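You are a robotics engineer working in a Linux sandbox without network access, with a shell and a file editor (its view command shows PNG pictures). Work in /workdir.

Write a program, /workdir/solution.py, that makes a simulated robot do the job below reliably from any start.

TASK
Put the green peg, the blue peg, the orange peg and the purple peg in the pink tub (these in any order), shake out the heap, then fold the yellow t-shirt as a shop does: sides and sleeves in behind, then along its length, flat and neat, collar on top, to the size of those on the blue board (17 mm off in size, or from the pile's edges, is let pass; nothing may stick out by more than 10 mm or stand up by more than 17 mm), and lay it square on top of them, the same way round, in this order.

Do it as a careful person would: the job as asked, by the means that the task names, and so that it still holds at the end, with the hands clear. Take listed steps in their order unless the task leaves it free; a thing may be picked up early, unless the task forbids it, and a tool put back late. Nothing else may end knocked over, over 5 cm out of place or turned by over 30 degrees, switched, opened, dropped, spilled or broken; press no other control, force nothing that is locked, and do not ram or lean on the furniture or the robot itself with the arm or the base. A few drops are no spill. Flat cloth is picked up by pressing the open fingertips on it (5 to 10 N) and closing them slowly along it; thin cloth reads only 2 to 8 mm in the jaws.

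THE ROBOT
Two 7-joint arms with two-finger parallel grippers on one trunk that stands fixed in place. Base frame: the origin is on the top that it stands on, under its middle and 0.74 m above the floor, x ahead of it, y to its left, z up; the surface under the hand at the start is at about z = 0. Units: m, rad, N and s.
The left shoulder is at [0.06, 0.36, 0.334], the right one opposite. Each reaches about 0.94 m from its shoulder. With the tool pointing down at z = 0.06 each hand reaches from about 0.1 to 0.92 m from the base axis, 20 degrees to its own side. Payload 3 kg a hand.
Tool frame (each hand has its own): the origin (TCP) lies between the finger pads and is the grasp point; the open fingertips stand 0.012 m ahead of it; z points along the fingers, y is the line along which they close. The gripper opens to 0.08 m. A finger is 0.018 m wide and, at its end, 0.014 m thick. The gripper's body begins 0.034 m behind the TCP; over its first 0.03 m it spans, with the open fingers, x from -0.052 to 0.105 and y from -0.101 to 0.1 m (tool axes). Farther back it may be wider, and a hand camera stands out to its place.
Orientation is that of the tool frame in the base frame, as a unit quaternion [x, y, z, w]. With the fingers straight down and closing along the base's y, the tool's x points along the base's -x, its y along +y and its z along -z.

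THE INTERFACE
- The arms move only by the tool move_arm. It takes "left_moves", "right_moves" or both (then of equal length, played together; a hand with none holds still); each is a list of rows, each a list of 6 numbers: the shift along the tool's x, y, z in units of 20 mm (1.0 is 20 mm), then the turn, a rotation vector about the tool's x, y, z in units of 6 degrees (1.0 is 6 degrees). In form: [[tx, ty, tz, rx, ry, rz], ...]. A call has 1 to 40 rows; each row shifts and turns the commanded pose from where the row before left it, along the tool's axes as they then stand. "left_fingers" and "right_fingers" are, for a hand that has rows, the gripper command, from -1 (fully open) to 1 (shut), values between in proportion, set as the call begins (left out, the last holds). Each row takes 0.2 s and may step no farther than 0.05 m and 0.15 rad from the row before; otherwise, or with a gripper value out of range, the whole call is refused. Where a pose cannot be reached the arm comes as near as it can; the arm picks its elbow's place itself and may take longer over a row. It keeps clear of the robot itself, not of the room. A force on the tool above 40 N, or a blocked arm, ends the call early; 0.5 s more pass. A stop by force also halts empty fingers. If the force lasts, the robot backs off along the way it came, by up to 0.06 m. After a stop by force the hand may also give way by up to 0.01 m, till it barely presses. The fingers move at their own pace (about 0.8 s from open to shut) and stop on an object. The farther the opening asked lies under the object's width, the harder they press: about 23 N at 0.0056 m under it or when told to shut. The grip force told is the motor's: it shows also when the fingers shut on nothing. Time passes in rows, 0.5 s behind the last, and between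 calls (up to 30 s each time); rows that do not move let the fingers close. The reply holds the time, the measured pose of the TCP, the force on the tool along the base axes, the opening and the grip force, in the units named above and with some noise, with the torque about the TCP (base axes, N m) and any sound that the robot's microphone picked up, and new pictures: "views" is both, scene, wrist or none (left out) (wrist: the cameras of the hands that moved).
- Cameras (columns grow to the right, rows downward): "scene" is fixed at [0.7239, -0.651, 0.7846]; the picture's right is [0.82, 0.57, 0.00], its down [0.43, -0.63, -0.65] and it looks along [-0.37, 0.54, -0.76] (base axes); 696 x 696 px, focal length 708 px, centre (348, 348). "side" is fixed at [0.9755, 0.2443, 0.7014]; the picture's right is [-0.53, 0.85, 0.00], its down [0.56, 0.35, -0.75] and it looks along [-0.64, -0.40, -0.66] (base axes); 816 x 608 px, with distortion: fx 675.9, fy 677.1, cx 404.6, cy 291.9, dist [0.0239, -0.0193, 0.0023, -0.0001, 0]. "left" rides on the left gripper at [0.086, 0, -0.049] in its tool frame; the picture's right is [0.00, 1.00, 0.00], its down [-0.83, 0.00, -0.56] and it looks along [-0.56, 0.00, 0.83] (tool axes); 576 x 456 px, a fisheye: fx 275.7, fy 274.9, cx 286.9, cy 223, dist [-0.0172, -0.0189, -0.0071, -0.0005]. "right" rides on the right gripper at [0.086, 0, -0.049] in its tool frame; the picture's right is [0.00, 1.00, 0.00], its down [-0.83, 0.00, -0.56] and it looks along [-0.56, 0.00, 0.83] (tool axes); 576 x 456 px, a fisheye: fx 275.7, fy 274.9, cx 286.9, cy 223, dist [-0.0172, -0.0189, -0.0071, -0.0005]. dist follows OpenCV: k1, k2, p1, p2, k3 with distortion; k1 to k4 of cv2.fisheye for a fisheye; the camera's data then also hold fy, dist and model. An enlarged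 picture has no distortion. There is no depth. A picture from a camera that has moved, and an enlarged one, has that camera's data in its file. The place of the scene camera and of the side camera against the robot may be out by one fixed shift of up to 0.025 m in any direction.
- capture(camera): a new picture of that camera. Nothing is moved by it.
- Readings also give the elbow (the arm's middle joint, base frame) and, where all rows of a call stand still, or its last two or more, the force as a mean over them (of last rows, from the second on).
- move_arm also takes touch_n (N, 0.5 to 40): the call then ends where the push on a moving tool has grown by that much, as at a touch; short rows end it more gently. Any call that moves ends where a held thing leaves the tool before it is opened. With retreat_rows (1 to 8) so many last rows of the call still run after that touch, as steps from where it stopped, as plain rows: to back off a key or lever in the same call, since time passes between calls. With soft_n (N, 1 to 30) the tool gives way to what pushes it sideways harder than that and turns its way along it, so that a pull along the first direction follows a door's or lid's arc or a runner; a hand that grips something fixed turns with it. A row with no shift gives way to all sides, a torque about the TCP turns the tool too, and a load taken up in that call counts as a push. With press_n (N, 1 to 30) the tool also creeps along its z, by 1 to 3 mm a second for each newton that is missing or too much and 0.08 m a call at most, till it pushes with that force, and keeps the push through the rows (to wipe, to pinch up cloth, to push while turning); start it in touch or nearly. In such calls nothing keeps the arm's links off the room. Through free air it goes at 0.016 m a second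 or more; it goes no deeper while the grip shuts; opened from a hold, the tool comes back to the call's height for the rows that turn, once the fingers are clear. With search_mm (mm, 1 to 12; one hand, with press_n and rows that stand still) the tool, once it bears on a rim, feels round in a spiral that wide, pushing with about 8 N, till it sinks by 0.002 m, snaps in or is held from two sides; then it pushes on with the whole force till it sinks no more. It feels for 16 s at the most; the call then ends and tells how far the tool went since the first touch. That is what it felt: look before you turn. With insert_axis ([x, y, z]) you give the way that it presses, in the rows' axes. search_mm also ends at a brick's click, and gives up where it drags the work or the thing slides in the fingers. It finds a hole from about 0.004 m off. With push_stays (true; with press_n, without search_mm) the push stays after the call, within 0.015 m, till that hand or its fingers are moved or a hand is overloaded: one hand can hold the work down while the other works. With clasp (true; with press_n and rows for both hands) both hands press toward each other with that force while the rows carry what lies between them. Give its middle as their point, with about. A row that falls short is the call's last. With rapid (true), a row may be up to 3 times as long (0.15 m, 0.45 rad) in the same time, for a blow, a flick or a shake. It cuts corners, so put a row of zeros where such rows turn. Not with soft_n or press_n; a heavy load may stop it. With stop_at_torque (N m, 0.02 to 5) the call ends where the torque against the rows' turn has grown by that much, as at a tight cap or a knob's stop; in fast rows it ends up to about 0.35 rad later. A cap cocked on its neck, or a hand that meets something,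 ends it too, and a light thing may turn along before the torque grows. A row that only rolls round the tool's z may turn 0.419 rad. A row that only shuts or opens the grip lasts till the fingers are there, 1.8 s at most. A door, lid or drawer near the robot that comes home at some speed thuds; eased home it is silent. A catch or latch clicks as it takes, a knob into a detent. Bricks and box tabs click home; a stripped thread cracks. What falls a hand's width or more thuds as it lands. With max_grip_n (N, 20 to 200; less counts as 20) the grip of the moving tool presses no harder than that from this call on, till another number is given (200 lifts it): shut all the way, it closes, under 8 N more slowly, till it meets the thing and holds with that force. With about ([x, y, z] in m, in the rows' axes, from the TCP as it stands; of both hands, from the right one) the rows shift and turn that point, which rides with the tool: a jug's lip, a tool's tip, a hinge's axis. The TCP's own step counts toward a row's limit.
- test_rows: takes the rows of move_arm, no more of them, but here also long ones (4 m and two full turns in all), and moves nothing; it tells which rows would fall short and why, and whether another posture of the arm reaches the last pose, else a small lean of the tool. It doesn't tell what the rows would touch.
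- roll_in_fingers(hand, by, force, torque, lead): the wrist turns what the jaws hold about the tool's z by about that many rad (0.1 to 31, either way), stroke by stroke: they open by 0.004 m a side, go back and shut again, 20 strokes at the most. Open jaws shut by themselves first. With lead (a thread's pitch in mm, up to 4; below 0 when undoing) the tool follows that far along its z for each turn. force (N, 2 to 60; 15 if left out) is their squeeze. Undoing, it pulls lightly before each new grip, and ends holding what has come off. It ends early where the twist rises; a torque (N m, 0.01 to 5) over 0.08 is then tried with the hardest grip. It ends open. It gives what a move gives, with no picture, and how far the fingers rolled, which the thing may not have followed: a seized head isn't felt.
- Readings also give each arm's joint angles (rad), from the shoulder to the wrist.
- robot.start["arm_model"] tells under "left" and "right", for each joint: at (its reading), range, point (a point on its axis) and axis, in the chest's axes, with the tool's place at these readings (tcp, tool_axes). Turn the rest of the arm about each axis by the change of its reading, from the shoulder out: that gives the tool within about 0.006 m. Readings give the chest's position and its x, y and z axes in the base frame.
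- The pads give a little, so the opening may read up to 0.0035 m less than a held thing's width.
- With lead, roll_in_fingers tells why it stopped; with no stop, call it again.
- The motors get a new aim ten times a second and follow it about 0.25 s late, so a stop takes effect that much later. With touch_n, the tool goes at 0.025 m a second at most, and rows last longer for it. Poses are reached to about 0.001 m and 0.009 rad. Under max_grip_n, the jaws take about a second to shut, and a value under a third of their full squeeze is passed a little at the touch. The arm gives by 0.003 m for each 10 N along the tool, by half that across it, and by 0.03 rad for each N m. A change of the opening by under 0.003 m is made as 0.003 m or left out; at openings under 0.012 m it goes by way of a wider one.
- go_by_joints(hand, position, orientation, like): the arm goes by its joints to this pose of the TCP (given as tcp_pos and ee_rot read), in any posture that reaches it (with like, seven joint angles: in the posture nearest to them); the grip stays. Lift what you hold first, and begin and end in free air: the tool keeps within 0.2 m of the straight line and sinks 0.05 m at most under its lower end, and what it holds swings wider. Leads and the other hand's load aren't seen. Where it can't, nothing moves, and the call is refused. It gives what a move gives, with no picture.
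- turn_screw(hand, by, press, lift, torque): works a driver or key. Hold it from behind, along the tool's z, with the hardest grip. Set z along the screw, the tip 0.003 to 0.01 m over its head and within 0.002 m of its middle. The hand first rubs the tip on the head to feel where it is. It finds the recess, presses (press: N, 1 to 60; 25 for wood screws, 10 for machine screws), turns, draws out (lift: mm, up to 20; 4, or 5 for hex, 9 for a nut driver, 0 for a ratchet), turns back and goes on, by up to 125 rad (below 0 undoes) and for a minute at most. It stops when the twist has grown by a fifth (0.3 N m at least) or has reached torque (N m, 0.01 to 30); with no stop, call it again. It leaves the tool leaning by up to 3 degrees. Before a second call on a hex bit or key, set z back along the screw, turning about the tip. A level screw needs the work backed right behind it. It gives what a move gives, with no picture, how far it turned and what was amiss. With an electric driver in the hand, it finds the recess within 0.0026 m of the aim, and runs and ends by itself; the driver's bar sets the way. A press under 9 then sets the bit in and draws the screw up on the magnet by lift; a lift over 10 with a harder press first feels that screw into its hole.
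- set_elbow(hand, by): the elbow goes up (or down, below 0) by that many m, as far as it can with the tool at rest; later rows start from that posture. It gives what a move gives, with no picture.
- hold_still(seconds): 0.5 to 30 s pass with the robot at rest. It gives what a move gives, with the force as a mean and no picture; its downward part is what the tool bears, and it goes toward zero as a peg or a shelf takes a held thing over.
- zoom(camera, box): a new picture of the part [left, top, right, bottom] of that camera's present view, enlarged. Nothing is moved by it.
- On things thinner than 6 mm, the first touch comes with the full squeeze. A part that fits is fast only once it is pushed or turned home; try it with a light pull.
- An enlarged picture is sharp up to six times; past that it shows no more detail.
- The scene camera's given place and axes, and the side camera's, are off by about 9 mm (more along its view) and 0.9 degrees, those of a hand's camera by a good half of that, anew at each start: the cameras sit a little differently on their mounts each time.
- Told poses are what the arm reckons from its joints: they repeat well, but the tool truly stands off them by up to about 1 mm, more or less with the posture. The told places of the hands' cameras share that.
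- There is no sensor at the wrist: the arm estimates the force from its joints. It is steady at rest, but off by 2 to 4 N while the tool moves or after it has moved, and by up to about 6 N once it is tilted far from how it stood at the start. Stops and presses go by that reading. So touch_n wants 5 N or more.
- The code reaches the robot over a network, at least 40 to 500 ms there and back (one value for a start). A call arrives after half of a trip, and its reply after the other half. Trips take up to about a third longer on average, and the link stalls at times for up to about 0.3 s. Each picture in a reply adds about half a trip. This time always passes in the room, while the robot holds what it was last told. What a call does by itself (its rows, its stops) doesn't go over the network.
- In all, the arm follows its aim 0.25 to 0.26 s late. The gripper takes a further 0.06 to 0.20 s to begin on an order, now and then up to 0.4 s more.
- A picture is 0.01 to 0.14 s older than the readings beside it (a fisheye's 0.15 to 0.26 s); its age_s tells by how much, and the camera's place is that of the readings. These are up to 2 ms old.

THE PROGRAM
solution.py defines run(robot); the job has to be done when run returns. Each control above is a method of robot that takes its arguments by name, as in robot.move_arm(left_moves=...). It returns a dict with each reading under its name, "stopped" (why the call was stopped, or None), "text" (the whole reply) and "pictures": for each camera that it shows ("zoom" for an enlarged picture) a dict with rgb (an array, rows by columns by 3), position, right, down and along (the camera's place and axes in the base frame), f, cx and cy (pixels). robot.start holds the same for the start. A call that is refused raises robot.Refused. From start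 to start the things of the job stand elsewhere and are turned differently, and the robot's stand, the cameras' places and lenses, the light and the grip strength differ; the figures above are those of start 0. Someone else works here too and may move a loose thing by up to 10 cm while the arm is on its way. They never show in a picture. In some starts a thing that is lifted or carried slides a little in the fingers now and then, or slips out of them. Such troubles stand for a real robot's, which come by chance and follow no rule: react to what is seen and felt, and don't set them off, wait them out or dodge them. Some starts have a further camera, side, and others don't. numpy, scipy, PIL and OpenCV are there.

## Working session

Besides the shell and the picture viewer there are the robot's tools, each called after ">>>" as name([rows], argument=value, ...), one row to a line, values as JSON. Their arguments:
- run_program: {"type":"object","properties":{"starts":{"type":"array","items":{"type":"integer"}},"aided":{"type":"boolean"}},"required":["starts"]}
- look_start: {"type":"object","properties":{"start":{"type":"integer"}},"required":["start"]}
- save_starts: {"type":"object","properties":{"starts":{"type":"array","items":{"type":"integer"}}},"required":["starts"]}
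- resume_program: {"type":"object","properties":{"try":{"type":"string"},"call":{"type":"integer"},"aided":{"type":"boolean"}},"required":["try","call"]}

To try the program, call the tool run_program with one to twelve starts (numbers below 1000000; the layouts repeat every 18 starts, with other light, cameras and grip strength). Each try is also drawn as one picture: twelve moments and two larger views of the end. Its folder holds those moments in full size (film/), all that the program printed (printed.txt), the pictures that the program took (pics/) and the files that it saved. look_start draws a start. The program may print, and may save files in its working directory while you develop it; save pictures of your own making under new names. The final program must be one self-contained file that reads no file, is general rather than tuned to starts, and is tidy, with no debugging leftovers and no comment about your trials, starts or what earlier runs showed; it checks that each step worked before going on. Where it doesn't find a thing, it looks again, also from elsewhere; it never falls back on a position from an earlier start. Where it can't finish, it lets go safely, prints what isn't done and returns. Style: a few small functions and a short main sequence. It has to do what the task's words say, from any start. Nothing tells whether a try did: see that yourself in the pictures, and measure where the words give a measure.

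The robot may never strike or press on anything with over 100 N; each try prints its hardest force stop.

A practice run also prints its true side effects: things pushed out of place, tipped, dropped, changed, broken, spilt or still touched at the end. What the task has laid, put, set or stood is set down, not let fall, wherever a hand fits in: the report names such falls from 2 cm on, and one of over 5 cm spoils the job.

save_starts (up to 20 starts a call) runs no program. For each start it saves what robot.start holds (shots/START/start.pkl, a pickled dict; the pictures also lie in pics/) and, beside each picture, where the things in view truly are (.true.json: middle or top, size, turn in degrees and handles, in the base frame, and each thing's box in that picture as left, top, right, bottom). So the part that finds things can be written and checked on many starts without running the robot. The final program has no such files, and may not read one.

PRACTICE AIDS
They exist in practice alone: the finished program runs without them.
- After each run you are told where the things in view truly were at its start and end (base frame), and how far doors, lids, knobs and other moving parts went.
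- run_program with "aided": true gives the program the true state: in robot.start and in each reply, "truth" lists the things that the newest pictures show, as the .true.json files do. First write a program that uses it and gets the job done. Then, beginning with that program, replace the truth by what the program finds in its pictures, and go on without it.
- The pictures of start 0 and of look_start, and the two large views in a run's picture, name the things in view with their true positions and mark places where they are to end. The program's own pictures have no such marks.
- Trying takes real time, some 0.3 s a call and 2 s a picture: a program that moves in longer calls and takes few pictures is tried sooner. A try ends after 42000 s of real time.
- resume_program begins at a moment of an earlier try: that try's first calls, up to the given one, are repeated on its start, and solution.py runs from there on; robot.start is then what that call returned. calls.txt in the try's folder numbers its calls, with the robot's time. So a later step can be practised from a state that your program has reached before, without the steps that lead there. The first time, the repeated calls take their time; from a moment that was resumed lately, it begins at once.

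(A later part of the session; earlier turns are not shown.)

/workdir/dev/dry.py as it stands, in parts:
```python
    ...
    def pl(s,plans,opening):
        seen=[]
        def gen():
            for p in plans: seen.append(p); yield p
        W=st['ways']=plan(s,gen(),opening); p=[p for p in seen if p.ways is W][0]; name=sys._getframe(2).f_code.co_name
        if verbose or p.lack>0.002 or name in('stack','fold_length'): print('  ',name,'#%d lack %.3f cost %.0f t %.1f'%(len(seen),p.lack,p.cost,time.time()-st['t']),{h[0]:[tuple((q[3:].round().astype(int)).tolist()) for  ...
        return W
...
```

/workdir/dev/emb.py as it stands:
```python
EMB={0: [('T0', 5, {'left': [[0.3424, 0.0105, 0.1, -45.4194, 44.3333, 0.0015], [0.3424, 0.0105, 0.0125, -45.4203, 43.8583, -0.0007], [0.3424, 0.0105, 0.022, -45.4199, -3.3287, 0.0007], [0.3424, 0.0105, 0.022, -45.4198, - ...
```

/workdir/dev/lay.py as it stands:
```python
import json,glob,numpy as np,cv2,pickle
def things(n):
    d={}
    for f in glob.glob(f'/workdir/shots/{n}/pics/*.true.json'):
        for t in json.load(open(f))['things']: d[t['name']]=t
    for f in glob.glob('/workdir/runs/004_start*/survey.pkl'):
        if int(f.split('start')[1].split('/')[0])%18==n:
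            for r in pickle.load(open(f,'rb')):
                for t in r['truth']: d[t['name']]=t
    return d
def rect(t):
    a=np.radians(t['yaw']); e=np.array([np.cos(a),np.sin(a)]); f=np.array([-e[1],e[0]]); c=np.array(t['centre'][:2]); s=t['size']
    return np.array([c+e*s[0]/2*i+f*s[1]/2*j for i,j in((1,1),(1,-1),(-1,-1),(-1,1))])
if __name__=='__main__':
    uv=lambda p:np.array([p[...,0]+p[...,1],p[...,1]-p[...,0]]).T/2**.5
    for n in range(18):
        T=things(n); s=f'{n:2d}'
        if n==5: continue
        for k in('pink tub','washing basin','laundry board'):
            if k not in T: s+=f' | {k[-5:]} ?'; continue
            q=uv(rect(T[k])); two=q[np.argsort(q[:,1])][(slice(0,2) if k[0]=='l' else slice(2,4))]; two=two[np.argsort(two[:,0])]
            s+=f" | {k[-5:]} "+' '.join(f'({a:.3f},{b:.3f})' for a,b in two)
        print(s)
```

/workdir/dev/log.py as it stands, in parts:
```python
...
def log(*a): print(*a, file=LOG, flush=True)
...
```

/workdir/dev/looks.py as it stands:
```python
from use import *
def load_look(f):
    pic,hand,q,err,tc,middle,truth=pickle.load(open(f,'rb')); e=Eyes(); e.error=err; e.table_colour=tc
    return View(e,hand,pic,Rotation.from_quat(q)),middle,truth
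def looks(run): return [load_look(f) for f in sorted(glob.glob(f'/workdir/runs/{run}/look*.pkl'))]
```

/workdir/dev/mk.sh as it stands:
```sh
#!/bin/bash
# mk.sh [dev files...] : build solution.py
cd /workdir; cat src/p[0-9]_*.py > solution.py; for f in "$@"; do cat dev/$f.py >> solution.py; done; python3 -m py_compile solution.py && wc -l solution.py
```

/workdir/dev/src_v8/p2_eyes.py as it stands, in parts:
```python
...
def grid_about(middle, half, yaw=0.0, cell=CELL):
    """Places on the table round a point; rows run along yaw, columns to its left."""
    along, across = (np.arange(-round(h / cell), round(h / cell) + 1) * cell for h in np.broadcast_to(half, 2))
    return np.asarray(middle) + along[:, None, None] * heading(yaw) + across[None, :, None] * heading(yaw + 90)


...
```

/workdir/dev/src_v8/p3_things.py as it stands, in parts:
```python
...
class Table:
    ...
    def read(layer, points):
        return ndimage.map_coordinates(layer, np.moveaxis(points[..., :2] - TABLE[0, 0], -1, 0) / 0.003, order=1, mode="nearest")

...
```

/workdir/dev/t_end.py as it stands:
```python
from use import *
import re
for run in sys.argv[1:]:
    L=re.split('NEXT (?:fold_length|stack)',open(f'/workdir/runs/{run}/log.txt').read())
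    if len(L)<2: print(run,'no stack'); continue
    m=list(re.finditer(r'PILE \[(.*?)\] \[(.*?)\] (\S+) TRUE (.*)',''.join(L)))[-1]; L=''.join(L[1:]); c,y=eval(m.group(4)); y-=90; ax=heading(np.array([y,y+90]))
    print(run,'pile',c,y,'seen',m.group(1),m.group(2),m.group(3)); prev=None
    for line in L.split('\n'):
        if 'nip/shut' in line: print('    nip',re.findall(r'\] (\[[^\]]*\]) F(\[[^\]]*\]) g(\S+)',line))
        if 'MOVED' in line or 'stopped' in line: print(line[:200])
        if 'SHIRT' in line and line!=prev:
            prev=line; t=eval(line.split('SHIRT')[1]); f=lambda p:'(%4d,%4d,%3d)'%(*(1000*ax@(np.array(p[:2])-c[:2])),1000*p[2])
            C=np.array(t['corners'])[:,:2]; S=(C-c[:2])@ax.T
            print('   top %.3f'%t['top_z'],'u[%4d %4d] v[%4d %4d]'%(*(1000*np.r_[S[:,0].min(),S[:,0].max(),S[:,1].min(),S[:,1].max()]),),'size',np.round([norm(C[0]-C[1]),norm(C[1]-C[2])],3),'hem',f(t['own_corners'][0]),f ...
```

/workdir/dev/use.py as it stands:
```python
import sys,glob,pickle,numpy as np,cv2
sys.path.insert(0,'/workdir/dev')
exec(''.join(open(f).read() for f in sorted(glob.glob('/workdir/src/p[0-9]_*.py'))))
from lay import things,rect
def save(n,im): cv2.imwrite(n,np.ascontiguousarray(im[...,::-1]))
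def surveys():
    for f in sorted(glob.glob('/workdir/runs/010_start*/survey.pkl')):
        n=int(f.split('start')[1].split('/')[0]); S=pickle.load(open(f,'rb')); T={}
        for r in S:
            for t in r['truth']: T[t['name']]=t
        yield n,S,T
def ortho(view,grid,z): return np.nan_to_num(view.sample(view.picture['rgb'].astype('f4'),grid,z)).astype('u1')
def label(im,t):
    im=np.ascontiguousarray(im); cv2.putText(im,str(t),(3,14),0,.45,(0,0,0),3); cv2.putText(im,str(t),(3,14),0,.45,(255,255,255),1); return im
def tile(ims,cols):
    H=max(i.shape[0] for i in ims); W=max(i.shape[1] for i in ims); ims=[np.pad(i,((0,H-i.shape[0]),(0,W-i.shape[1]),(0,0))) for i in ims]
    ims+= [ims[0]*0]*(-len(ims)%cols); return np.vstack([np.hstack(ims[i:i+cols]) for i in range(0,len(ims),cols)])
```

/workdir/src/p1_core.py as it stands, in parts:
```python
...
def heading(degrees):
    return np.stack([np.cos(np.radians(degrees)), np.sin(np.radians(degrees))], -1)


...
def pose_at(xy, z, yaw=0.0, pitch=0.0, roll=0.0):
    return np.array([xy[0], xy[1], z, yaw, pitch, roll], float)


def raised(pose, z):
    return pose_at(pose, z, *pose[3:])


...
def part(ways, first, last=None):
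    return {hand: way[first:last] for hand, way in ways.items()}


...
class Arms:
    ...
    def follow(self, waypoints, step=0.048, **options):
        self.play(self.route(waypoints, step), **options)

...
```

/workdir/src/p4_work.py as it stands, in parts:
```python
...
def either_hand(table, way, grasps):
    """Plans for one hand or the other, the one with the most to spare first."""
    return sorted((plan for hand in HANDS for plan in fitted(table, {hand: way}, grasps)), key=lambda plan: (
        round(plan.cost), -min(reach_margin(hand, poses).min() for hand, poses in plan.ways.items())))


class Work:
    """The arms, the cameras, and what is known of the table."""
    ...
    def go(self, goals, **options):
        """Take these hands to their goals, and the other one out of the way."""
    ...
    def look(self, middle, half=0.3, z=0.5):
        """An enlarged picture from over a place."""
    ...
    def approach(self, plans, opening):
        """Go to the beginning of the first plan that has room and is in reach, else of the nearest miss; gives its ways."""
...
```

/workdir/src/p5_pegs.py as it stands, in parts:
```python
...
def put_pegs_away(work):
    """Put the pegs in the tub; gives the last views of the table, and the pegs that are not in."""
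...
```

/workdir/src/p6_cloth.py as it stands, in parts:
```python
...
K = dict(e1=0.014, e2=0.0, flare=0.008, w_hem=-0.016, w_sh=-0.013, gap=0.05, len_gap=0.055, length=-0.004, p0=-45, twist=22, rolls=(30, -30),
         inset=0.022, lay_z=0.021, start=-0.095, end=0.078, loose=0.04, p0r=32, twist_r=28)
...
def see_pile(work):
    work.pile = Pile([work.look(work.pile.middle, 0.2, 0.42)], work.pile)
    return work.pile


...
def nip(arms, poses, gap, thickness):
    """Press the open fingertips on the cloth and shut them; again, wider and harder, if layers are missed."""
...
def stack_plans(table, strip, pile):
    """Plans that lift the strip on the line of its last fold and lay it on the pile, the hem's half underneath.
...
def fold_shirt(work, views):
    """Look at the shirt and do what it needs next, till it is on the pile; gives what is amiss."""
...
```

```bash
cd /workdir; grep -A1 "test_rows" runs/023_start252/log.txt | cut -c1-700 | tail -6;  grep -A1 "test_rows" runs/023_start265/log.txt | cut -c1-900; grep -A1 "test_rows" runs/023_start254/log.txt | cut -c1-700 | tail -2; python3 - <<'E'
exec(open('/workdir/dev/emb.py').read())
import numpy as np
np.set_printoptions(suppress=True,linewidth=200,precision=3)
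print(np.c_[np.array(EMB[0][3][2]['left']),np.array(EMB[0][0][2]['left'])])
print(np.c_[np.array(EMB[13][0][2]['left']),np.array(EMB[13][0][2]['right'])])
E
```

```text
--
11 test_rows ready/shortfall t=None real=129 
       ['left hand would fall short: row 20, 21, 22, 23, 24, 25, 26, 27, 28, 29, 30, 31, 32, 33, 34, 35, 36, 37 (row 20: joint 5, 6 at its end (1 is at the shoulder); short by 0.023 m and 0.07 rad; another posture of the arm reaches the last pose)', 'right hand would fall short: row 34, 35, 37 (row 34: the arm would meet the other arm; short by 0.009 m and 0.017 rad; another posture of the arm reaches the last pose)']
--
14 test_rows ready/shortfall t=None real=162 
       ['left hand would fall short: row 20, 21, 22, 23, 24, 25, 26, 27, 28, 29, 30, 31, 32, 33, 34, 35, 36, 37 (row 20: joint 5, 6 at its end (1 is at the shoulder); short by 0.023 m and 0.07 rad; another posture of the arm reaches the last pose)', 'right hand would fall short: row 33, 34, 35, 36, 37 (row 33: the arm would meet the other arm; short by 0.017 m and 0.052 rad; another posture of the arm reaches the last pose)']
2 test_rows ready/shortfall t=None real=18 
       ["left hand would fall short: row 30, 31 (row 30: the arm would meet the robot's body; short by 0.022 m and 0.07 rad; another posture of the arm reaches the last pose)"]
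14 test_rows ready/shortfall t=None real=165 
       ["left hand would fall short: row 24, 25, 26, 27, 28, 29, 30, 31, 32, 33, 34, 35, 36, 37, 38 (row 24: the arm would meet the robot's body; short by 0.019 m and 0.07 rad; another posture of the arm reaches the last pose)"]
[[  0.34    0.013   0.1   -45.42  -17.     -0.      0.342   0.011   0.1   -45.419  44.333   0.002]
 [  0.34    0.013   0.013 -45.42  -17.     -0.      0.342   0.011   0.013 -45.42   43.858  -0.001]
 [  0.34    0.013   0.022 -45.42  -17.     -0.      0.342   0.011   0.022 -45.42   -3.329   0.001]
 [  0.34    0.013   0.022 -45.42  -17.     -0.001   0.342   0.011   0.022 -45.42   -4.193   0.001]
 [  0.34    0.013   0.022 -45.42  -17.     -0.001   0.342   0.011   0.022 -45.42   -5.111   0.002]
 [  0.34    0.013   0.06  -45.42  -24.     -0.015   0.342   0.011   0.06  -45.42   -3.433   0.001]
 [  0.34    0.013   0.2   -45.42  -50.     -0.15    0.342   0.011   0.2   -45.42    9.549  -0.01 ]
 [  0.341   0.031   0.303 -45.422 -50.    -43.063   0.351   0.009   0.308 -45.421  22.995 -15.066]
 [  0.253   0.145   0.3   -46.059 -50.    -66.48    0.258   0.125   0.307 -45.965  23.01  -23.124]
 [  0.163   0.257   0.298 -46.759 -49.998 -90.55    0.164   0.241   0.307 -48.314  24.348 -34.815]
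 [  0.163   0.257   0.258 -46.821 -49.996 -90.484   0.164   0.241   0.267 -49.343  25.045 -36.328]
 [  0.195   0.287   0.208 -46.488 -49.998 -87.83    0.197   0.272   0.217 -48.153  24.069 -36.641]
 [  0.223   0.319   0.162 -46.476 -38.746 -63.151   0.23    0.3     0.166 -46.46   28.494 -29.295]
 [  0.251   0.348   0.115 -46.572 -30.102 -45.759   0.263   0.329   0.116 -44.563  25.702 -26.545]
 [  0.277   0.372   0.083 -48.17  -21.524 -34.35    0.292   0.355   0.081 -41.583  22.712 -26.514]
 [  0.306   0.399   0.083 -47.274 -21.597 -31.918   0.321   0.383   0.081 -41.838  22.294 -26.114]
 [  0.306   0.399   0.172 -46.024 -21.786 -26.156   0.321   0.383   0.17  -41.956  21.8   -25.988]]
[[  0.353  -0.002   0.1   -49.05   31.049   0.391   0.526  -0.201   0.16  -49.102  50.529  -0.017]
 [  0.353  -0.002   0.013 -49.108  43.737  -0.001   0.526  -0.201   0.16  -49.106  46.751  -0.009]
 [  0.353  -0.002   0.022 -49.106 -10.172   0.001   0.526  -0.201   0.16  -49.107  43.098  -0.004]
 [  0.353  -0.002   0.022 -49.105 -13.627  -0.      0.441  -0.102   0.1   -49.107  41.78   -0.002]
 [  0.353  -0.002   0.022 -49.104 -15.152  -0.007   0.441  -0.102   0.013 -49.108  39.101   0.   ]
 [  0.353  -0.002   0.06  -49.056 -11.09   -0.273   0.441  -0.102   0.06  -49.114  44.611   0.124]
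 [  0.353  -0.002   0.2   -48.414  -2.782  -5.765   0.441  -0.102   0.2   -49.169  61.209   2.479]
 [  0.362  -0.004   0.308 -48.275  22.26  -22.456   0.452  -0.116   0.303 -49.205  65.382   3.232]
 [  0.251   0.081   0.307 -34.42   22.896 -27.192   0.361  -0.004   0.303 -34.728  61.832   2.709]
 [  0.138   0.166   0.307 -22.879  23.706 -20.566   0.269   0.107   0.303 -20.488  67.437  11.053]
 [  0.138   0.166   0.267 -21.708  30.407 -13.031   0.269   0.107   0.263 -21.35   77.612  19.757]
 [  0.153   0.208   0.217 -20.44   39.888  -9.225   0.284   0.149   0.213 -26.502  77.802  39.088]
 [  0.17    0.248   0.166 -17.611  63.541 -46.613   0.299   0.194   0.165 -24.566  65.034  19.133]
 [  0.186   0.289   0.116 -16.409  47.598 -37.001   0.313   0.239   0.115 -31.278  64.219  -4.034]
 [  0.201   0.326   0.081 -13.109  43.374 -34.606   0.326   0.28    0.082 -35.049  60.445 -11.702]
 [  0.215   0.363   0.081 -13.018  36.091 -34.892   0.34    0.317   0.082 -31.595  56.937 -12.373]
 [  0.215   0.363   0.17  -14.905  31.411 -38.101   0.34    0.317   0.171 -27.194  55.073 -11.68 ]]
```

```bash
cd /workdir && cat > dev/x9.py <<'E'
VARIANTS = {270: dict(), 272: dict(p0=-33, twist=18), 274: dict(inset=0.015), 279: dict(inset=0.03), 283: dict(), 273: dict(p0=-40)}
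def stack(work, strip, site):
    arms, gap = work.arms, K["len_gap"]
    ways = work.approach(stack_plans(work.table, strip, see_pile(work)), gap)
    nip(arms, {"left": ways["left"][1].copy()}, gap, 0.004)
    arms.follow(part(ways, 2, 4))
    nip(arms, {"right": ways["right"][4].copy()}, gap, 0.004)
    for a, b in ((5, 8), (8, 11), (11, 13), (13, 15)):
        DEV['snap'] = 1; arms.follow(part(ways, a, b), step=0.04)
    DEV['snap'] = 1
    arms.follow({hand: [way[-3]] * 2 + [*np.linspace(way[-3], way[-2], 5), way[-2] + [0, 0, 0.03, 0, 0, 0], way[-1]] for hand, way in ways.items()}, opening=0.02)
    return work.pile.middle
def MAIN(robot):
    work = Work(robot); views, left_out = put_pegs_away(work); log('LEFT OUT', left_out)
    K['rounds'] = 8; f = fold_shirt(work, views); print(f); log(f)
    if 'folded and' in ''.join(f) or time.time() - T0 > 6300: return
    pile = work.pile; ax = heading(np.array([pile.yaw, pile.yaw + 90])); z = pile.top + 0.012 + 0.009
    for spots in (((0.095, -0.03), (0.095, 0.03)), ((0.06, 0.03), (0.06, -0.03))):
        way = [pose_at(pile.middle + np.array([u, v]) @ ax, h, pile.yaw) for u, v in spots for h in (0.125, z, z, 0.125)]
        plans = either_hand(work.table, way, {i: (0.3, 0.1, 2) for i in (1, 2, 5, 6)})
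        ways = work.approach(plans, 0.07); DEV['snap'] = 1
        work.arms.follow({h: [*w[1:], raised(w[-1], 0.16), raised(w[-1], 0.16)] for h, w in ways.items()}, step=0.03)
    work.look(pile.middle, 0.2, 0.42); work.go({})
E
dev/mk.sh log x9; sed -n 60,100p dev/dry.py
```

```text
1326 solution.py
        return W
    def pl2(s,plans,opening,pl=pl):
        W=pl(s,plans,opening); return W
    Work.look=lk; Work.approach=pl; use.see_shirt=see; use.choose_site=site; use.Pile=lambda views,before=None: before or PileReal(views)
    w.arms.table=Table(V); tub=find_tub(V)
    print(n%18,[(lambda r:(r[0][0],r[1][1,3:].round().tolist(),r[1][4,4:].round().tolist()))(peg_way(w,sightings_of(V,c)[0][1:],tub,i)) for i,c in enumerate(PEGS)] if 'p' in sys.argv else '')
    if 'p' in sys.argv: continue
    K['rounds']=7; fold_shirt(w,V)
    try: w.go({})
    except Trouble as e: print('   END',e)
    print('   calls',rb.n,'time %.0f'%rb.t)
```

```bash
cd /workdir/dev && head -12 use.py && sed -i "s/    K\['rounds'\]=7; fold_shirt(w,V)/    K['rounds']=6; use.faults=lambda w:[]; print('  ->',fold_shirt(w,V))/; s/name in('stack','fold_length')/'stack' in (name,sys._getframe(1).f_code.co_name)/g" dry.py && export OMP_NUM_THREADS=1 && time timeout 500 python3 dry.py 0 3 13
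```

```text
import sys,glob,pickle,numpy as np,cv2
sys.path.insert(0,'/workdir/dev')
exec(''.join(open(f).read() for f in sorted(glob.glob('/workdir/src/p[0-9]_*.py'))))
from lay import things,rect
def save(n,im): cv2.imwrite(n,np.ascontiguousarray(im[...,::-1]))
def surveys():
    for f in sorted(glob.glob('/workdir/runs/010_start*/survey.pkl')):
        n=int(f.split('start')[1].split('/')[0]); S=pickle.load(open(f,'rb')); T={}
        for r in S:
            for t in r['truth']: T[t['name']]=t
        yield n,S,T
def ortho(view,grid,z): return np.nan_to_num(view.sample(view.picture['rgb'].astype('f4'),grid,z)).astype('u1')
0 
   fold_shirt #1 lack 0.000 cost 6 t 3.2 {'l': [(-40, 44, 0), (-40, -3, 0), (-40, 23, -15)], 'r': [(140, -25, 0), (140, -24, 0), (140, -60, 0)]}
  -> []
   calls 49 time 161
3 
   fold_shirt #1 lack 0.000 cost 45 t 2.3 {'l': [(-45, 43, 0), (-43, -25, 2), (-45, 23, -15)], 'r': [(135, -16, 0), (135, 2, 0), (135, -60, 0)]}
  -> []
   calls 49 time 161
real	0m44.431s
user	0m42.557s
sys	0m0.808s
```

>>> run_program(starts=[270,272,274,279,283,273], aided=true)

```text
start 270: the program ran to its end; ended at 330 s after 117 calls; force stops 0; side effects: none; picture: runs/024_start270/film.png
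truly, at the start (base frame, m): green peg middle [0.622, 0.008, 0.009], turned 157.0 degrees; tub top [0.553, -0.319, 0.004], turned 114.0 degrees; blue peg middle [0.556, 0.096, 0.009], turned 135.0 degrees; orange peg middle [0.479, 0.177, 0.009], turned 149.0 degrees; purple peg middle [0.545, -0.037, 0.009], turned -84.0 degrees; yellow t-shirt middle [0.464, -0.528, 0.032], its own corners (two of the hem, then the upper outer ends) [[0.522, -0.473, 0.001], [0.471, -0.526, 0.001], [0.362, -0.484, 0.001], [0.555, -0.551, 0.001]], the middle of its top edge [0.385, -0.565, 0.005], 21% lying open; pink tub middle [0.553, -0.319, 0.028], turned 114.0 degrees; folded white t-shirt middle [0.262, 0.258, 0.039], turned 135.0 degrees; folded red t-shirt middle [0.264, 0.258, 0.018], turned 132.0 degrees
truly, at the end (base frame, m): green peg middle [0.536, -0.308, 0.013], turned 70.0 degrees; tub top [0.553, -0.319, 0.004], turned 114.0 degrees; blue peg middle [0.566, -0.329, 0.013], turned 68.0 degrees; orange peg middle [0.543, -0.339, 0.03], turned 159.0 degrees; purple peg middle [0.56, -0.306, 0.03], turned -21.0 degrees; yellow t-shirt middle [0.278, 0.253, 0.064], its own corners (two of the hem, then the upper outer ends) [[0.25, 0.147, 0.064], [0.146, 0.246, 0.06], [0.247, 0.228, 0.071], [0.233, 0.25, 0.07]], the middle of its top edge [0.212, 0.165, 0.051], 29% lying open; pink tub middle [0.553, -0.319, 0.028], turned 114.0 degrees
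['the shirt is 32 mm off the size of the others', "the shirt lies 30 mm off the pile's edges"]
calls 117 real 3619

start 272: the program ran to its end; ended at 345 s after 117 calls; force stops 0; side effects: none; picture: runs/024_start272/film.png
truly, at the start (base frame, m): green peg middle [0.625, 0.03, 0.009], turned 109.0 degrees; tub top [0.584, -0.331, 0.004], turned 142.0 degrees; blue peg middle [0.423, -0.004, 0.009], turned -14.0 degrees; orange peg middle [0.475, 0.162, 0.009], turned 157.0 degrees; purple peg middle [0.534, -0.005, 0.009], turned 109.0 degrees; yellow t-shirt middle [0.521, -0.531, 0.032], its own corners (two of the hem, then the upper outer ends) [[0.567, -0.466, 0.001], [0.527, -0.528, 0.001], [0.412, -0.508, 0.001], [0.615, -0.536, 0.001]], the middle of its top edge [0.45, -0.583, 0.005], 20% lying open; pink tub middle [0.584, -0.331, 0.028], turned 142.0 degrees; washing basin middle [0.795, -0.237, 0.03], turned 134.0 degrees
truly, at the end (base frame, m): green peg middle [0.565, -0.327, 0.013], turned 98.0 degrees; tub top [0.584, -0.331, 0.004], turned 142.0 degrees; blue peg middle [0.599, -0.33, 0.013], turned -78.0 degrees; orange peg middle [0.588, -0.35, 0.03], turned -173.0 degrees; purple peg middle [0.584, -0.316, 0.03], turned -173.0 degrees; yellow t-shirt middle [0.244, 0.202, 0.063], its own corners (two of the hem, then the upper outer ends) [[0.197, 0.125, 0.052], [0.146, 0.194, 0.058], [0.201, 0.195, 0.062], [0.2, 0.202, 0.074]], the middle of its top edge [0.158, 0.126, 0.051], 30% lying open; pink tub middle [0.584, -0.331, 0.028], turned 142.0 degrees
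['the shirt is 30 mm off the size of the others', "the shirt lies 24 mm off the pile's edges"]
calls 117 real 3772

start 274: the program ran to its end; ended at 366 s after 132 calls; force stops 0; side effects: none; picture: runs/024_start274/film.png
truly, at the start (base frame, m): green peg middle [0.561, -0.073, 0.009], turned 160.0 degrees; tub top [0.527, -0.421, 0.004], turned 135.0 degrees; blue peg middle [0.469, 0.011, 0.009], turned 123.0 degrees; orange peg middle [0.413, 0.098, 0.009], turned 134.0 degrees; purple peg middle [0.42, -0.09, 0.009], turned 149.0 degrees; yellow t-shirt middle [0.427, -0.616, 0.032], its own corners (two of the hem, then the upper outer ends) [[0.479, -0.556, 0.001], [0.434, -0.613, 0.001], [0.321, -0.582, 0.001], [0.521, -0.63, 0.001]], the middle of its top edge [0.352, -0.66, 0.005], 21% lying open; pink tub middle [0.527, -0.421, 0.028], turned 135.0 degrees; washing basin middle [0.687, -0.283, 0.03], turned 141.0 degrees
truly, at the end (base frame, m): green peg middle [0.532, -0.405, 0.013], turned 180.0 degrees; tub top [0.527, -0.421, 0.004], turned 135.0 degrees; blue peg middle [0.525, -0.437, 0.013], turned 180.0 degrees; orange peg middle [0.507, -0.42, 0.03], turned 90.0 degrees; purple peg middle [0.541, -0.423, 0.03], turned 90.0 degrees; yellow t-shirt middle [0.19, 0.128, 0.064], its own corners (two of the hem, then the upper outer ends) [[0.135, 0.039, 0.058], [0.084, 0.148, 0.059], [0.145, 0.107, 0.064], [0.174, 0.115, 0.056]], the middle of its top edge [0.113, 0.052, 0.051], 29% lying open; pink tub middle [0.527, -0.421, 0.028], turned 135.0 degrees
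truly, parts that move: brown carton back bottom flap turns from 90 (shut) to 0 (open) degrees: 0 at the start, 0 to 0 on the way, 0 at the end; brown carton back wall turns from 90 (shut) to 0 (open) degrees: 178 at the start, 178 to 178 on the way, 178 at the end; brown carton left wall turns from 90 (shut) to 0 (open) degrees: 2 at the start, 2 to 2 on the way, 2 at the end; brown carton left bottom flap turns from 90 (shut) to 0 (open) degrees: 0 at the start, 0 to 0 on the way, 0 at the end; brown carton front bottom flap turns from 90 (shut) to 0 (open) degrees: 0 at the start, 0 to 0 on the way, 0 at the end
['the shirt is 28 mm off the size of the others', "the shirt lies 30 mm off the pile's edges"]
calls 132 real 4091

start 279: the program ran to its end; ended at 355 s after 119 calls; force stops 0; side effects: none; picture: runs/024_start279/film.png
truly, at the start (base frame, m): green peg middle [0.625, 0.013, 0.009], turned 131.0 degrees; tub top [0.568, -0.315, 0.004], turned 124.0 degrees; blue peg middle [0.534, 0.085, 0.009], turned 171.0 degrees; orange peg middle [0.48, 0.149, 0.009], turned 146.0 degrees; purple peg middle [0.496, -0.135, 0.009], turned 49.0 degrees; yellow t-shirt middle [0.499, -0.551, 0.032], its own corners (two of the hem, then the upper outer ends) [[0.536, -0.481, 0.001], [0.505, -0.548, 0.001], [0.388, -0.543, 0.001], [0.593, -0.544, 0.001]], the middle of its top edge [0.436, -0.612, 0.005], 21% lying open; pink tub middle [0.568, -0.315, 0.028], turned 124.0 degrees; washing basin middle [0.729, -0.18, 0.03], turned 139.0 degrees
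truly, at the end (base frame, m): green peg middle [0.549, -0.305, 0.013], turned 77.0 degrees; tub top [0.568, -0.315, 0.004], turned 124.0 degrees; blue peg middle [0.586, -0.318, 0.013], turned -101.0 degrees; orange peg middle [0.565, -0.333, 0.03], turned 169.0 degrees; purple peg middle [0.571, -0.298, 0.03], turned -12.0 degrees; yellow t-shirt middle [0.278, 0.277, 0.064], its own corners (two of the hem, then the upper outer ends) [[0.264, 0.18, 0.054], [0.177, 0.246, 0.067], [0.249, 0.25, 0.054], [0.248, 0.27, 0.083]], the middle of its top edge [0.213, 0.184, 0.051], 27% lying open; pink tub middle [0.568, -0.315, 0.028], turned 124.0 degrees
["the shirt lies 26 mm off the pile's edges"]
calls 119 real 4038

start 283: the program ran to its end; ended at 359 s after 119 calls; force stops 0; side effects: none; picture: runs/024_start283/film.png
truly, at the start (base frame, m): green peg middle [0.635, 0.015, 0.009], turned 168.0 degrees; tub top [0.561, -0.334, 0.004], turned 138.0 degrees; blue peg middle [0.575, 0.07, 0.009], turned 82.0 degrees; orange peg middle [0.48, 0.144, 0.009], turned 126.0 degrees; purple peg middle [0.583, -0.033, 0.009], turned 155.0 degrees; yellow t-shirt middle [0.498, -0.54, 0.032], its own corners (two of the hem, then the upper outer ends) [[0.566, -0.501, 0.001], [0.505, -0.54, 0.001], [0.409, -0.474, 0.001], [0.581, -0.584, 0.001]], the middle of its top edge [0.412, -0.558, 0.005], 21% lying open; pink tub middle [0.561, -0.334, 0.028], turned 138.0 degrees; washing basin middle [0.726, -0.208, 0.03], turned 139.0 degrees
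truly, at the end (base frame, m): green peg middle [0.539, -0.334, 0.013], turned 89.0 degrees; tub top [0.561, -0.334, 0.004], turned 138.0 degrees; blue peg middle [0.577, -0.334, 0.013], turned 90.0 degrees; orange peg middle [0.558, -0.355, 0.03], turned -178.0 degrees; purple peg middle [0.56, -0.318, 0.03], turned -177.0 degrees; yellow t-shirt middle [0.254, 0.251, 0.064], its own corners (two of the hem, then the upper outer ends) [[0.272, 0.179, 0.051], [0.144, 0.196, 0.056], [0.238, 0.197, 0.056], [0.224, 0.224, 0.074]], the middle of its top edge [0.235, 0.147, 0.051], 29% lying open; pink tub middle [0.561, -0.334, 0.028], turned 138.0 degrees
truly, parts that move: brown carton back bottom flap turns from 90 (shut) to 0 (open) degrees: 0 at the start, 0 to 0 on the way, 0 at the end; brown carton front bottom flap turns from 90 (shut) to 0 (open) degrees: 0 at the start, 0 to 0 on the way, 0 at the end; brown carton left bottom flap turns from 90 (shut) to 0 (open) degrees: 0 at the start, 0 to 0 on the way, 0 at the end
['the shirt is 24 mm off the size of the others', "the shirt lies 22 mm off the pile's edges"]
calls 119 real 3962

start 273: the program ran to its end; ended at 351 s after 123 calls; force stops 0; side effects: none; picture: runs/024_start273/film.png
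truly, at the start (base frame, m): green peg middle [0.543, -0.052, 0.009], turned 146.0 degrees; tub top [0.489, -0.373, 0.004], turned 153.0 degrees; blue peg middle [0.47, 0.006, 0.009], turned 152.0 degrees; orange peg middle [0.388, 0.094, 0.009], turned 28.0 degrees; purple peg middle [0.477, -0.124, 0.009], turned 151.0 degrees; yellow t-shirt middle [0.453, -0.627, 0.032], its own corners (two of the hem, then the upper outer ends) [[0.504, -0.566, 0.001], [0.46, -0.625, 0.001], [0.347, -0.595, 0.001], [0.546, -0.64, 0.001]], the middle of its top edge [0.378, -0.672, 0.005], 21% lying open; washing basin middle [0.679, -0.221, 0.03], turned 135.0 degrees; pink tub middle [0.489, -0.373, 0.028], turned 153.0 degrees
truly, at the end (base frame, m): green peg middle [0.48, -0.353, 0.013], turned -161.0 degrees; tub top [0.489, -0.373, 0.004], turned 153.0 degrees; blue peg middle [0.492, -0.387, 0.013], turned -162.0 degrees; orange peg middle [0.469, -0.378, 0.03], turned 107.0 degrees; purple peg middle [0.504, -0.365, 0.03], turned 109.0 degrees; yellow t-shirt middle [0.188, 0.151, 0.064], its own corners (two of the hem, then the upper outer ends) [[0.133, 0.068, 0.051], [0.094, 0.148, 0.056], [0.136, 0.132, 0.062], [0.152, 0.167, 0.077]], the middle of its top edge [0.096, 0.081, 0.051], 29% lying open; pink tub middle [0.489, -0.373, 0.028], turned 153.0 degrees
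["the shirt lies 23 mm off the pile's edges"]
calls 123 real 3823
```

```bash
cd /workdir/dev && python3 t_end.py 024_start270 024_start272 024_start274 024_start279 024_start283 024_start273 | cut -c1-230; cat t_looks.py; ls ../runs/024_start270/*.pkl ../runs/024_start270/pics | tr '\n' ' '
```

```text
024_start270 pile [0.262, 0.258, 0.039] 45.0 seen 0.2639 0.2578 0.2283 0.188  43.4
   top 0.029 u[-330   98] v[-391 -188] size [0.174 0.418] hem (  92,-317,  2) (  79,-234,  2) cuff (-236,-323,  4) (-230,-275,  9) neck (-333,-305,  2)
    nip [('[-40, 44, 1]', '[1.1, 2.3, 11.9]', '0.0053')]
   top 0.030 u[-314   97] v[-368 -166] size [0.183 0.366] hem (  89,-313,  2) (  60,-224,  3) cuff (-230,-316,  4) (-217,-267,  8) neck (-322,-281,  2)
    nip [('[140, -24, 0]', '[-0.9, -2.3, 1.5]', '0.0052')]
   top 0.040 u[-310   73] v[-392 -178] size [0.188 0.368] hem (  68,-333,  2) (  55,-234,  2) cuff (-217,-322,  4) (-212,-273, 10) neck (-310,-306,  2)
   top 0.321 u[-180  -71] v[-392 -215] size [0.165 0.089] hem (-120,-352,101) (-131,-230,102) cuff (-106,-311,161) (-134,-282,198) neck (-159,-330,116)
   top 0.282 u[-159  -64] v[ -98   88] size [0.066 0.19 ] hem (-101, -64, 61) (-111,  68, 63) cuff ( -78, -13,114) (-103,   9,159) neck (-135, -36, 77)
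   top 0.181 u[-118   10] v[-112   80] size [0.17  0.124] hem ( -99, -68, 55) (-104,  70, 55) cuff ( -48, -12, 73) ( -46,   9, 81) neck (-123, -29, 27)
   top 0.099 u[ -88   87] v[-116   91] size [0.154 0.167] hem ( -87, -69, 62) ( -87,  73, 67) cuff ( -30, -10, 71) ( -23,  14, 70) neck (-104, -28, 51)
   top 0.092 u[ -87  110] v[-117   91] size [0.148 0.185] hem ( -88, -70, 63) ( -89,  74, 61) cuff ( -31, -10, 71) ( -24,  14, 70) neck (-103, -29, 51)
   top 0.092 u[ -87  111] v[-117   91] size [0.153 0.19 ] hem ( -88, -70, 64) ( -90,  73, 61) cuff ( -31, -10, 71) ( -24,  14, 70) neck (-103, -29, 51)
   top 0.092 u[ -87  111] v[-117   91] size [0.155 0.19 ] hem ( -86, -70, 64) ( -90,  73, 60) cuff ( -31, -10, 71) ( -26,  14, 70) neck (-101, -30, 51)
024_start272 pile [0.23, 0.206, 0.039] 36.0 seen 0.2303 0.2062 0.228 0.188 35.0
   top 0.031 u[-216  221] v[-443 -203] size [0.173 0.416] hem ( 211,-315,  2) ( 197,-259,  2) cuff (-103,-350,  7) (-117,-340, 15) neck (-214,-359,  2)
    nip [('[-45, 33, 0]', '[2.5, -0.5, 11.3]', '0.0057')]
   top 0.030 u[-218  216] v[-418 -189] size [0.184 0.391] hem ( 207,-313,  2) ( 173,-243,  1) cuff ( -94,-345,  7) (-106,-330, 15) neck (-204,-332,  2)
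    nip [('[135, -24, 0]', '[-1.4, 1.0, 8.9]', '0.0061')]
   top 0.039 u[-186  199] v[-436 -199] size [0.196 0.357] hem ( 198,-340,  2) ( 172,-255,  1) cuff ( -84,-347,  7) ( -96,-333, 16) neck (-188,-352,  2)
   top 0.319 u[ -63   47] v[-439 -255] size [0.132 0.075] hem (  12,-358,109) (  -1,-305,104) cuff (  14,-335,168) ( -14,-325,187) neck ( -36,-354,108)
   top 0.282 u[-152  -47] v[-102   90] size [0.073 0.193] hem ( -82, -41, 72) ( -91,  33, 61) cuff ( -85,   1,122) (-106,  10,148) neck (-132, -19, 73)
   top 0.180 u[-121   13] v[-104   80] size [0.135 0.174] hem ( -78, -41, 51) ( -82,  35, 58) cuff ( -32,   7, 64) ( -41,  10, 77) neck (-119, -15, 28)
   top 0.096 u[ -91   85] v[-119  102] size [0.158 0.222] hem ( -73, -44, 52) ( -75,  39, 60) cuff ( -29,   8, 62) ( -25,  14, 75) neck (-105, -22, 51)
   top 0.088 u[ -93   99] v[-118  101] size [0.178 0.221] hem ( -73, -45, 52) ( -75,  40, 59) cuff ( -29,   8, 62) ( -26,  14, 74) neck (-105, -22, 51)
   top 0.086 u[ -93  102] v[-118  101] size [0.181 0.221] hem ( -73, -45, 52) ( -75,  40, 59) cuff ( -29,   8, 62) ( -26,  14, 74) neck (-105, -22, 51)
   top 0.085 u[ -93  103] v[-118  101] size [0.183 0.221] hem ( -74, -46, 52) ( -75,  39, 58) cuff ( -29,   8, 62) ( -26,  14, 74) neck (-105, -22, 51)
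024_start274 pile [0.174, 0.136, 0.039] 31.0 seen 0.1716 0.1342 0.228 0.188 29.9
   top 0.027 u[-149  283] v[-415 -184] size [0.408 0.176] hem ( 277,-310,  6) ( 258,-216,  2) cuff ( -57,-359,  1) ( -40,-352,  6) neck (-145,-339,  2)
    nip [('[-52, 44, 0]', '[-0.3, 0.9, 7.0]', '0.0065')]
   top 0.028 u[-132  282] v[-396 -172] size [0.368 0.175] hem ( 274,-301,  7) ( 236,-204,  2) cuff ( -58,-354,  1) ( -39,-349,  6) neck (-139,-318,  2)
    nip [('[-52, 44, 0]', '[-0.3, 0.8, 6.9]', '0.0065')]
    nip [('[128, -23, 0]', '[0.0, -0.6, 7.2]', '0.0068')]
   top 0.043 u[-127  265] v[-414 -179] size [0.362 0.175] hem ( 260,-322,  7) ( 231,-207,  2) cuff ( -38,-363,  1) ( -21,-354,  6) neck (-120,-339,  2)
    nip [('[128, -23, 0]', '[0.0, -0.6, 7.2]', '0.0068')]
    nip [('[128, -24, 0]', '[0.1, -0.6, 7.1]', '0.0068')]
   top 0.324 u[  -7  102] v[-412 -218] size [0.095 0.195] hem (  74,-343, 98) (  51,-251,102) cuff (  76,-297,145) (  76,-305,178) neck (  18,-343,124)
   top 0.285 u[-177  -44] v[-109   80] size [0.092 0.194] hem ( -82, -47, 60) ( -87,  46, 58) cuff ( -71,  -7,102) ( -74, -17,137) neck (-137, -45, 86)
   top 0.185 u[-106   18] v[-118   83] size [0.125 0.201] hem ( -90, -57, 54) ( -81,  53, 55) cuff ( -51, -10, 63) ( -27, -18, 59) neck (-123, -43, 31)
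   top 0.099 u[ -84   85] v[-123   90] size [0.161 0.214] hem ( -83, -60, 60) ( -69,  56, 61) cuff ( -42,  -9, 65) ( -15, -17, 58) neck ( -99, -37, 51)
   top 0.094 u[ -78  103] v[-127   88] size [0.181 0.216] hem ( -82, -62, 58) ( -70,  56, 59) cuff ( -39,  -9, 65) ( -12, -18, 57) neck ( -96, -40, 51)
   top 0.092 u[ -80  107] v[-127   87] size [0.188 0.215] hem ( -82, -62, 58) ( -70,  56, 59) cuff ( -39,  -9, 65) ( -12, -18, 56) neck ( -96, -40, 51)
   top 0.091 u[ -80  107] v[-127   87] size [0.188 0.215] hem ( -83, -63, 58) ( -70,  56, 59) cuff ( -39,  -9, 64) ( -10, -18, 56) neck ( -95, -40, 51)
024_start279 pile [0.259, 0.276, 0.039] 49.0 seen 0.2607 0.2766 0.228 0.188 47.3
   top 0.030 u[-351   82] v[-402 -202] size [0.17  0.423] hem (  74,-319,  2) (  62,-236,  2) cuff (-268,-334,  1) (-251,-291, 15) neck (-351,-314,  2)
    nip [('[-38, 43, 0]', '[-1.1, 0.3, 10.8]', '0.007')]
   top 0.028 u[-333   80] v[-381 -189] size [0.173 0.37 ] hem (  70,-314,  2) (  39,-226,  2) cuff (-259,-324,  1) (-238,-283, 15) neck (-339,-292,  2)
    nip [('[143, -23, 0]', '[1.8, 0.6, 8.6]', '0.0066')]
   top 0.037 u[-327   57] v[-405 -199] size [0.189 0.373] hem (  56,-341,  2) (  38,-231,  2) cuff (-248,-329,  1) (-230,-291, 15) neck (-327,-318,  2)
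   top 0.323 u[-210  -77] v[-415 -231] size [0.127 0.095] hem (-124,-357,112) (-138,-271, 98) cuff (-123,-320,147) (-148,-302,199) neck (-199,-344,119)
   top 0.286 u[-158  -63] v[-103   68] size [0.151 0.097] hem ( -94, -45, 76) ( -88,  45, 56) cuff ( -77,  -6,103) (-104,   1,162) neck (-154, -31, 82)
   top 0.183 u[-121   11] v[-109   72] size [0.18  0.133] hem ( -73, -61, 54) ( -87,  48, 54) cuff ( -40,  -7, 55) ( -44,   5, 82) neck (-124, -24, 35)
   top 0.100 u[ -88   97] v[-115   77] size [0.149 0.161] hem ( -69, -64, 54) ( -77,  42, 66) cuff ( -26, -10, 54) ( -14,   4, 84) neck (-103, -25, 51)
   top 0.094 u[ -85  113] v[-116   77] size [0.144 0.185] hem ( -69, -66, 54) ( -76,  42, 66) cuff ( -26, -10, 54) ( -13,   3, 84) neck (-101, -26, 51)
   top 0.094 u[ -85  112] v[-116   77] size [0.155 0.179] hem ( -69, -66, 54) ( -76,  42, 67) cuff ( -26, -10, 54) ( -13,   4, 84) neck (-101, -26, 51)
   top 0.093 u[ -86  112] v[-115   79] size [0.156 0.18 ] hem ( -69, -66, 54) ( -76,  42, 67) cuff ( -26,  -9, 54) ( -11,   4, 83) neck ( -99, -25, 51)
024_start283 pile [0.237, 0.233, 0.039] 71.0 seen 0.2359 0.2309 0.2286 0.188  69.4
   top 0.029 u[-419   24] v[-420  -70] size [0.182 0.416] hem ( -29,-368,  2) (   7,-273,  2) cuff (-306,-183,  1) (-294,-173, 16) neck (-390,-146,  2)
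    nip [('[-47, 44, 0]', '[-1.8, 1.3, 7.9]', '0.0059')]
   top 0.028 u[-407    9] v[-403  -59] size [0.359 0.173] hem ( -29,-357,  2) (  -4,-253,  3) cuff (-298,-181,  1) (-277,-171, 14) neck (-364,-125,  2)
    nip [('[133, -24, 0]', '[0.8, -1.3, 8.9]', '0.0066')]
   top 0.040 u[-399    4] v[-409  -76] size [0.361 0.175] hem ( -50,-364,  2) (  -7,-256,  2) cuff (-292,-190,  1) (-274,-180, 15) neck (-366,-149,  2)
   top 0.323 u[-289 -141] v[-313 -150] size [0.14 0.08] hem (-209,-277,109) (-171,-193, 94) cuff (-201,-258,148) (-212,-223,193) neck (-227,-250,112)
   top 0.287 u[-155  -45] v[ -74   74] size [0.14  0.085] hem ( -79, -43, 74) ( -81,  61, 53) cuff ( -85, -14,106) (-111,  10,156) neck (-108, -23, 74)
   top 0.187 u[-115   34] v[ -97   86] size [0.184 0.13 ] hem ( -43, -43, 51) ( -74,  72, 55) cuff ( -38, -10, 54) ( -29,  11, 76) neck ( -97, -33, 53)
   top 0.103 u[ -91   99] v[-107   90] size [0.159 0.173] hem ( -43, -45, 52) ( -63,  77, 57) cuff ( -37,  -9, 56) ( -18,  13, 76) neck ( -93, -19, 51)
   top 0.091 u[ -80  125] v[-113   95] size [0.147 0.191] hem ( -39, -48, 51) ( -64,  77, 56) cuff ( -36, -11, 56) ( -13,  11, 75) neck ( -83, -23, 51)
   top 0.089 u[ -81  124] v[-114   93] size [0.153 0.196] hem ( -39, -48, 51) ( -65,  76, 56) cuff ( -36, -11, 56) ( -13,  11, 75) neck ( -83, -24, 51)
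   top 0.088 u[ -82  131] v[-115   91] size [0.149 0.196] hem ( -39, -50, 51) ( -65,  75, 56) cuff ( -33, -12, 56) ( -12,   9, 74) neck ( -81, -26, 51)
024_start273 pile [0.168, 0.155, 0.039] 29.0 seen 0.1666 0.1563 0.228 0.186 27.5
   top 0.033 u[-155  291] v[-418 -157] size [0.418 0.171] hem ( 275,-259,  2) ( 259,-223,  2) cuff ( -43,-352,  9) ( -39,-300,  6) neck (-138,-345,  2)
    nip [('[-48, 40, 0]', '[-2.2, -0.6, 10.2]', '0.0051')]
   top 0.031 u[-135  289] v[-393 -143] size [0.364 0.172] hem ( 272,-257,  2) ( 237,-207,  2) cuff ( -40,-342,  7) ( -29,-293,  6) neck (-133,-318,  2)
    nip [('[131, -19, 0]', '[-0.8, -0.4, 4.8]', '0.006')]
   top 0.041 u[-132  271] v[-410 -156] size [0.365 0.176] hem ( 260,-276,  2) ( 235,-216,  1) cuff ( -27,-344,  6) ( -23,-295,  6) neck (-117,-337,  2)
   top 0.325 u[  -7  126] v[-406 -226] size [0.117 0.168] hem (  90,-333,110) (  83,-263,105) cuff (  80,-299,163) (  59,-274,201) neck (  30,-335,116)
   top 0.286 u[-173  -34] v[-102   66] size [0.108 0.171] hem ( -81, -52, 70) ( -65,  28, 62) cuff ( -80,  -6,118) ( -95,  18,158) neck (-137, -38, 76)
   top 0.186 u[-122   24] v[ -96   75] size [0.143 0.16 ] hem ( -80, -53, 51) ( -69,  28, 53) cuff ( -47,  -4, 60) ( -48,  14, 87) neck (-123, -40, 37)
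   top 0.102 u[ -91   97] v[-107   80] size [0.171 0.188] hem ( -73, -58, 51) ( -67,  30, 56) cuff ( -39,  -4, 63) (  -9,  17, 79) neck (-105, -28, 51)
   top 0.093 u[ -90  108] v[-109   78] size [0.195 0.188] hem ( -73, -58, 51) ( -68,  29, 56) cuff ( -39,  -4, 63) (  -8,  17, 78) neck (-100, -30, 51)
   top 0.088 u[ -90  107] v[-109   78] size [0.197 0.188] hem ( -73, -58, 51) ( -68,  29, 56) cuff ( -39,  -4, 62) (  -8,  17, 77) neck (-100, -30, 51)
   top 0.087 u[ -89  105] v[-109   78] size [0.195 0.188] hem ( -72, -59, 51) ( -68,  29, 56) cuff ( -39,  -4, 62) (  -8,  18, 77) neck ( -98, -29, 51)
from looks import *
# t_looks.py run yaw half first [last]: ortho tiles of the looks, 1 px = 1.25 mm
ims=[]
for spec in sys.argv[4:]:
    run,sel=spec.split(':'); L=looks(run)
    for i in map(int,sel.split(',')):
        if i>=len(L): continue
        v,m,t=L[i]; c=np.array(t['centre'][:2]) if t and norm(np.array(t['centre'][:2])-m)<0.15 else m
        g=grid_about(c,float(sys.argv[2]),float(sys.argv[1]),float(sys.argv[2])/190); z=t['centre'][2] if t and c is not m else 0.05
        im=np.ascontiguousarray(ortho(v,g,z)[::-1,::-1]); s=0.05*190/float(sys.argv[2])
        for k in range(-8,9):
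            p=int(round(190+k*s)); cv2.line(im,(p,375),(p,380),(255,255,255),1); cv2.line(im,(0,p),(5,p),(255,255,255),1)
        ims.append(label(im,f"{run[-3:]}:{i} top {t.get('top_z')}"))
save('v/a.jpg',tile(ims,int(sys.argv[3])))
../runs/024_start270/look043.pkl ../runs/024_start270/look045.pkl ../runs/024_start270/look053.pkl ../runs/024_start270/look066.pkl ../runs/024_start270/look076.pkl ../runs/024_start270/look084.pkl ../runs/024_start270/look092.pkl ../runs/024_start270/look094.pkl ../runs/024_start270/look108.pkl ../runs/024_start270/look116.pkl  ../runs/024_start270/pics: 000_left.json 000_left.png 000_right.json 000_right.png 000_scene.json 000_scene.png 000_side.json 000_side.png 001_left.json 001_left.png 001_right.json 001_right.png 002_left.json 002_left.png 002_right.json 002_right.png 004_left.json 004_left.png 004_right.json 004_right.png 005_left.json 005_left.png 005_right.json 005_right.png 007_left.json 007_left.png 007_right.json 007_right.png 008_left.json 008_left.png 008_right.json 008_right.png 013_right.json 013_right.png 019_left.json 019_left.png 019_right.json 019_right.png 024_right.json 024_right.png 029_left.json 029_left.png 029_right.json 029_right.png 034_right.json 034_right.png 040_left.json 040_left.png 040_right.json 040_right.png 045_right.json 045_right.png 050_left.json 050_left.png 050_right.json 050_right.png 052_left.json 052_left.png 052_right.json 052_right.png 053_left.json 053_left.png 053_right.json 053_right.png 055_left.json 055_left.png 055_right.json 055_right.png 057_zoom.json 057_zoom.png 059_left.json 059_left.png 059_right.json 059_right.png 061_zoom.json 061_zoom.png 069_left.json 069_left.png 069_right.json 069_right.png 071_zoom.json 071_zoom.png 086_left.json 086_left.png 086_right.json 086_right.png 087_zoom.json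 087_zoom.png 098_left.json 098_left.png 098_right.json 098_right.png 100_zoom.json 100_zoom.png 108_left.json 108_left.png 108_right.json 108_right.png 109_zoom.json 109_zoom.png 117_left.json 117_left.png 117_right.json 117_right.png 119_zoom.json 119_zoom.png 120_left.json 120_left.png 120_right.json 120_right.png 121_zoom.json 121_zoom.png 126_left.json 126_left.png 126_scene.json 126_scene.png 129_right.json 129_right.png 129_scene.json 129_scene.png 130_left.json 130_left.png 130_right.json 130_right.png 130_scene.json 130_scene.png 131_left.json 131_left.png 131_right.json 131_right.png 131_scene.json 131_scene.png 132_left.json 132_left.png 132_right.json 132_right.png 132_scene.json 132_scene.png 133_left.json 133_left.png 133_right.json 133_right.png 133_scene.json 133_scene.png 134_left.json 134_left.png 134_right.json 134_right.png 134_scene.json 134_scene.png 135_left.json 135_left.png 135_right.json 135_right.png 136_zoom.json 136_zoom.png 140_right.json 140_right.png 140_scene.json 140_scene.png 143_right.json 143_right.png 143_scene.json 143_scene.png 144_left.json 144_left.png 144_right.json 144_right.png 145_zoom.json 145_zoom.png 
```

```bash
cd /workdir/dev && cat looks.py && cat > t_fin.py <<'E'
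from looks import *
import re
# t_fin.py cols run:idx,...  ortho of looks at pile in TRUE pile frame with true outline
ims=[]
for spec in sys.argv[2:]:
    run,sel=spec.split(':'); L=looks(run); txt=open(f'/workdir/runs/{run}/log.txt').read()
    c,y=eval([m for m in re.findall(r'TRUE (\(.*\))',txt)][-1]); y-=90; c=np.array(c[:2])
    for i in map(int,sel.split(',')):
        v,m,t=L[i]; g=grid_about(c,0.16,y,0.16/220); im=np.ascontiguousarray(ortho(v,g,0.066)[::-1,::-1]); s=220/0.16
        cv2.rectangle(im,(int(220-.0945*s),int(220-.1145*s)),(int(220+.0945*s),int(220+.1145*s)),(255,0,0),1)
        ims.append(label(im,f"{run[-3:]}:{i} top {t.get('top_z')}"))
save('v/a.jpg',tile(ims,int(sys.argv[1])))
E
python3 t_fin.py 3 024_start270:-2 024_start272:-2 024_start274:-2 024_start279:-2 024_start283:-2 024_start273:-2
```

```text
from use import *
def load_look(f):
    pic,hand,q,err,tc,middle,truth=pickle.load(open(f,'rb')); e=Eyes(); e.error=err; e.table_colour=tc
    return View(e,hand,pic,Rotation.from_quat(q)),middle,truth
def looks(run): return [load_look(f) for f in sorted(glob.glob(f'/workdir/runs/{run}/look*.pkl'))]
```

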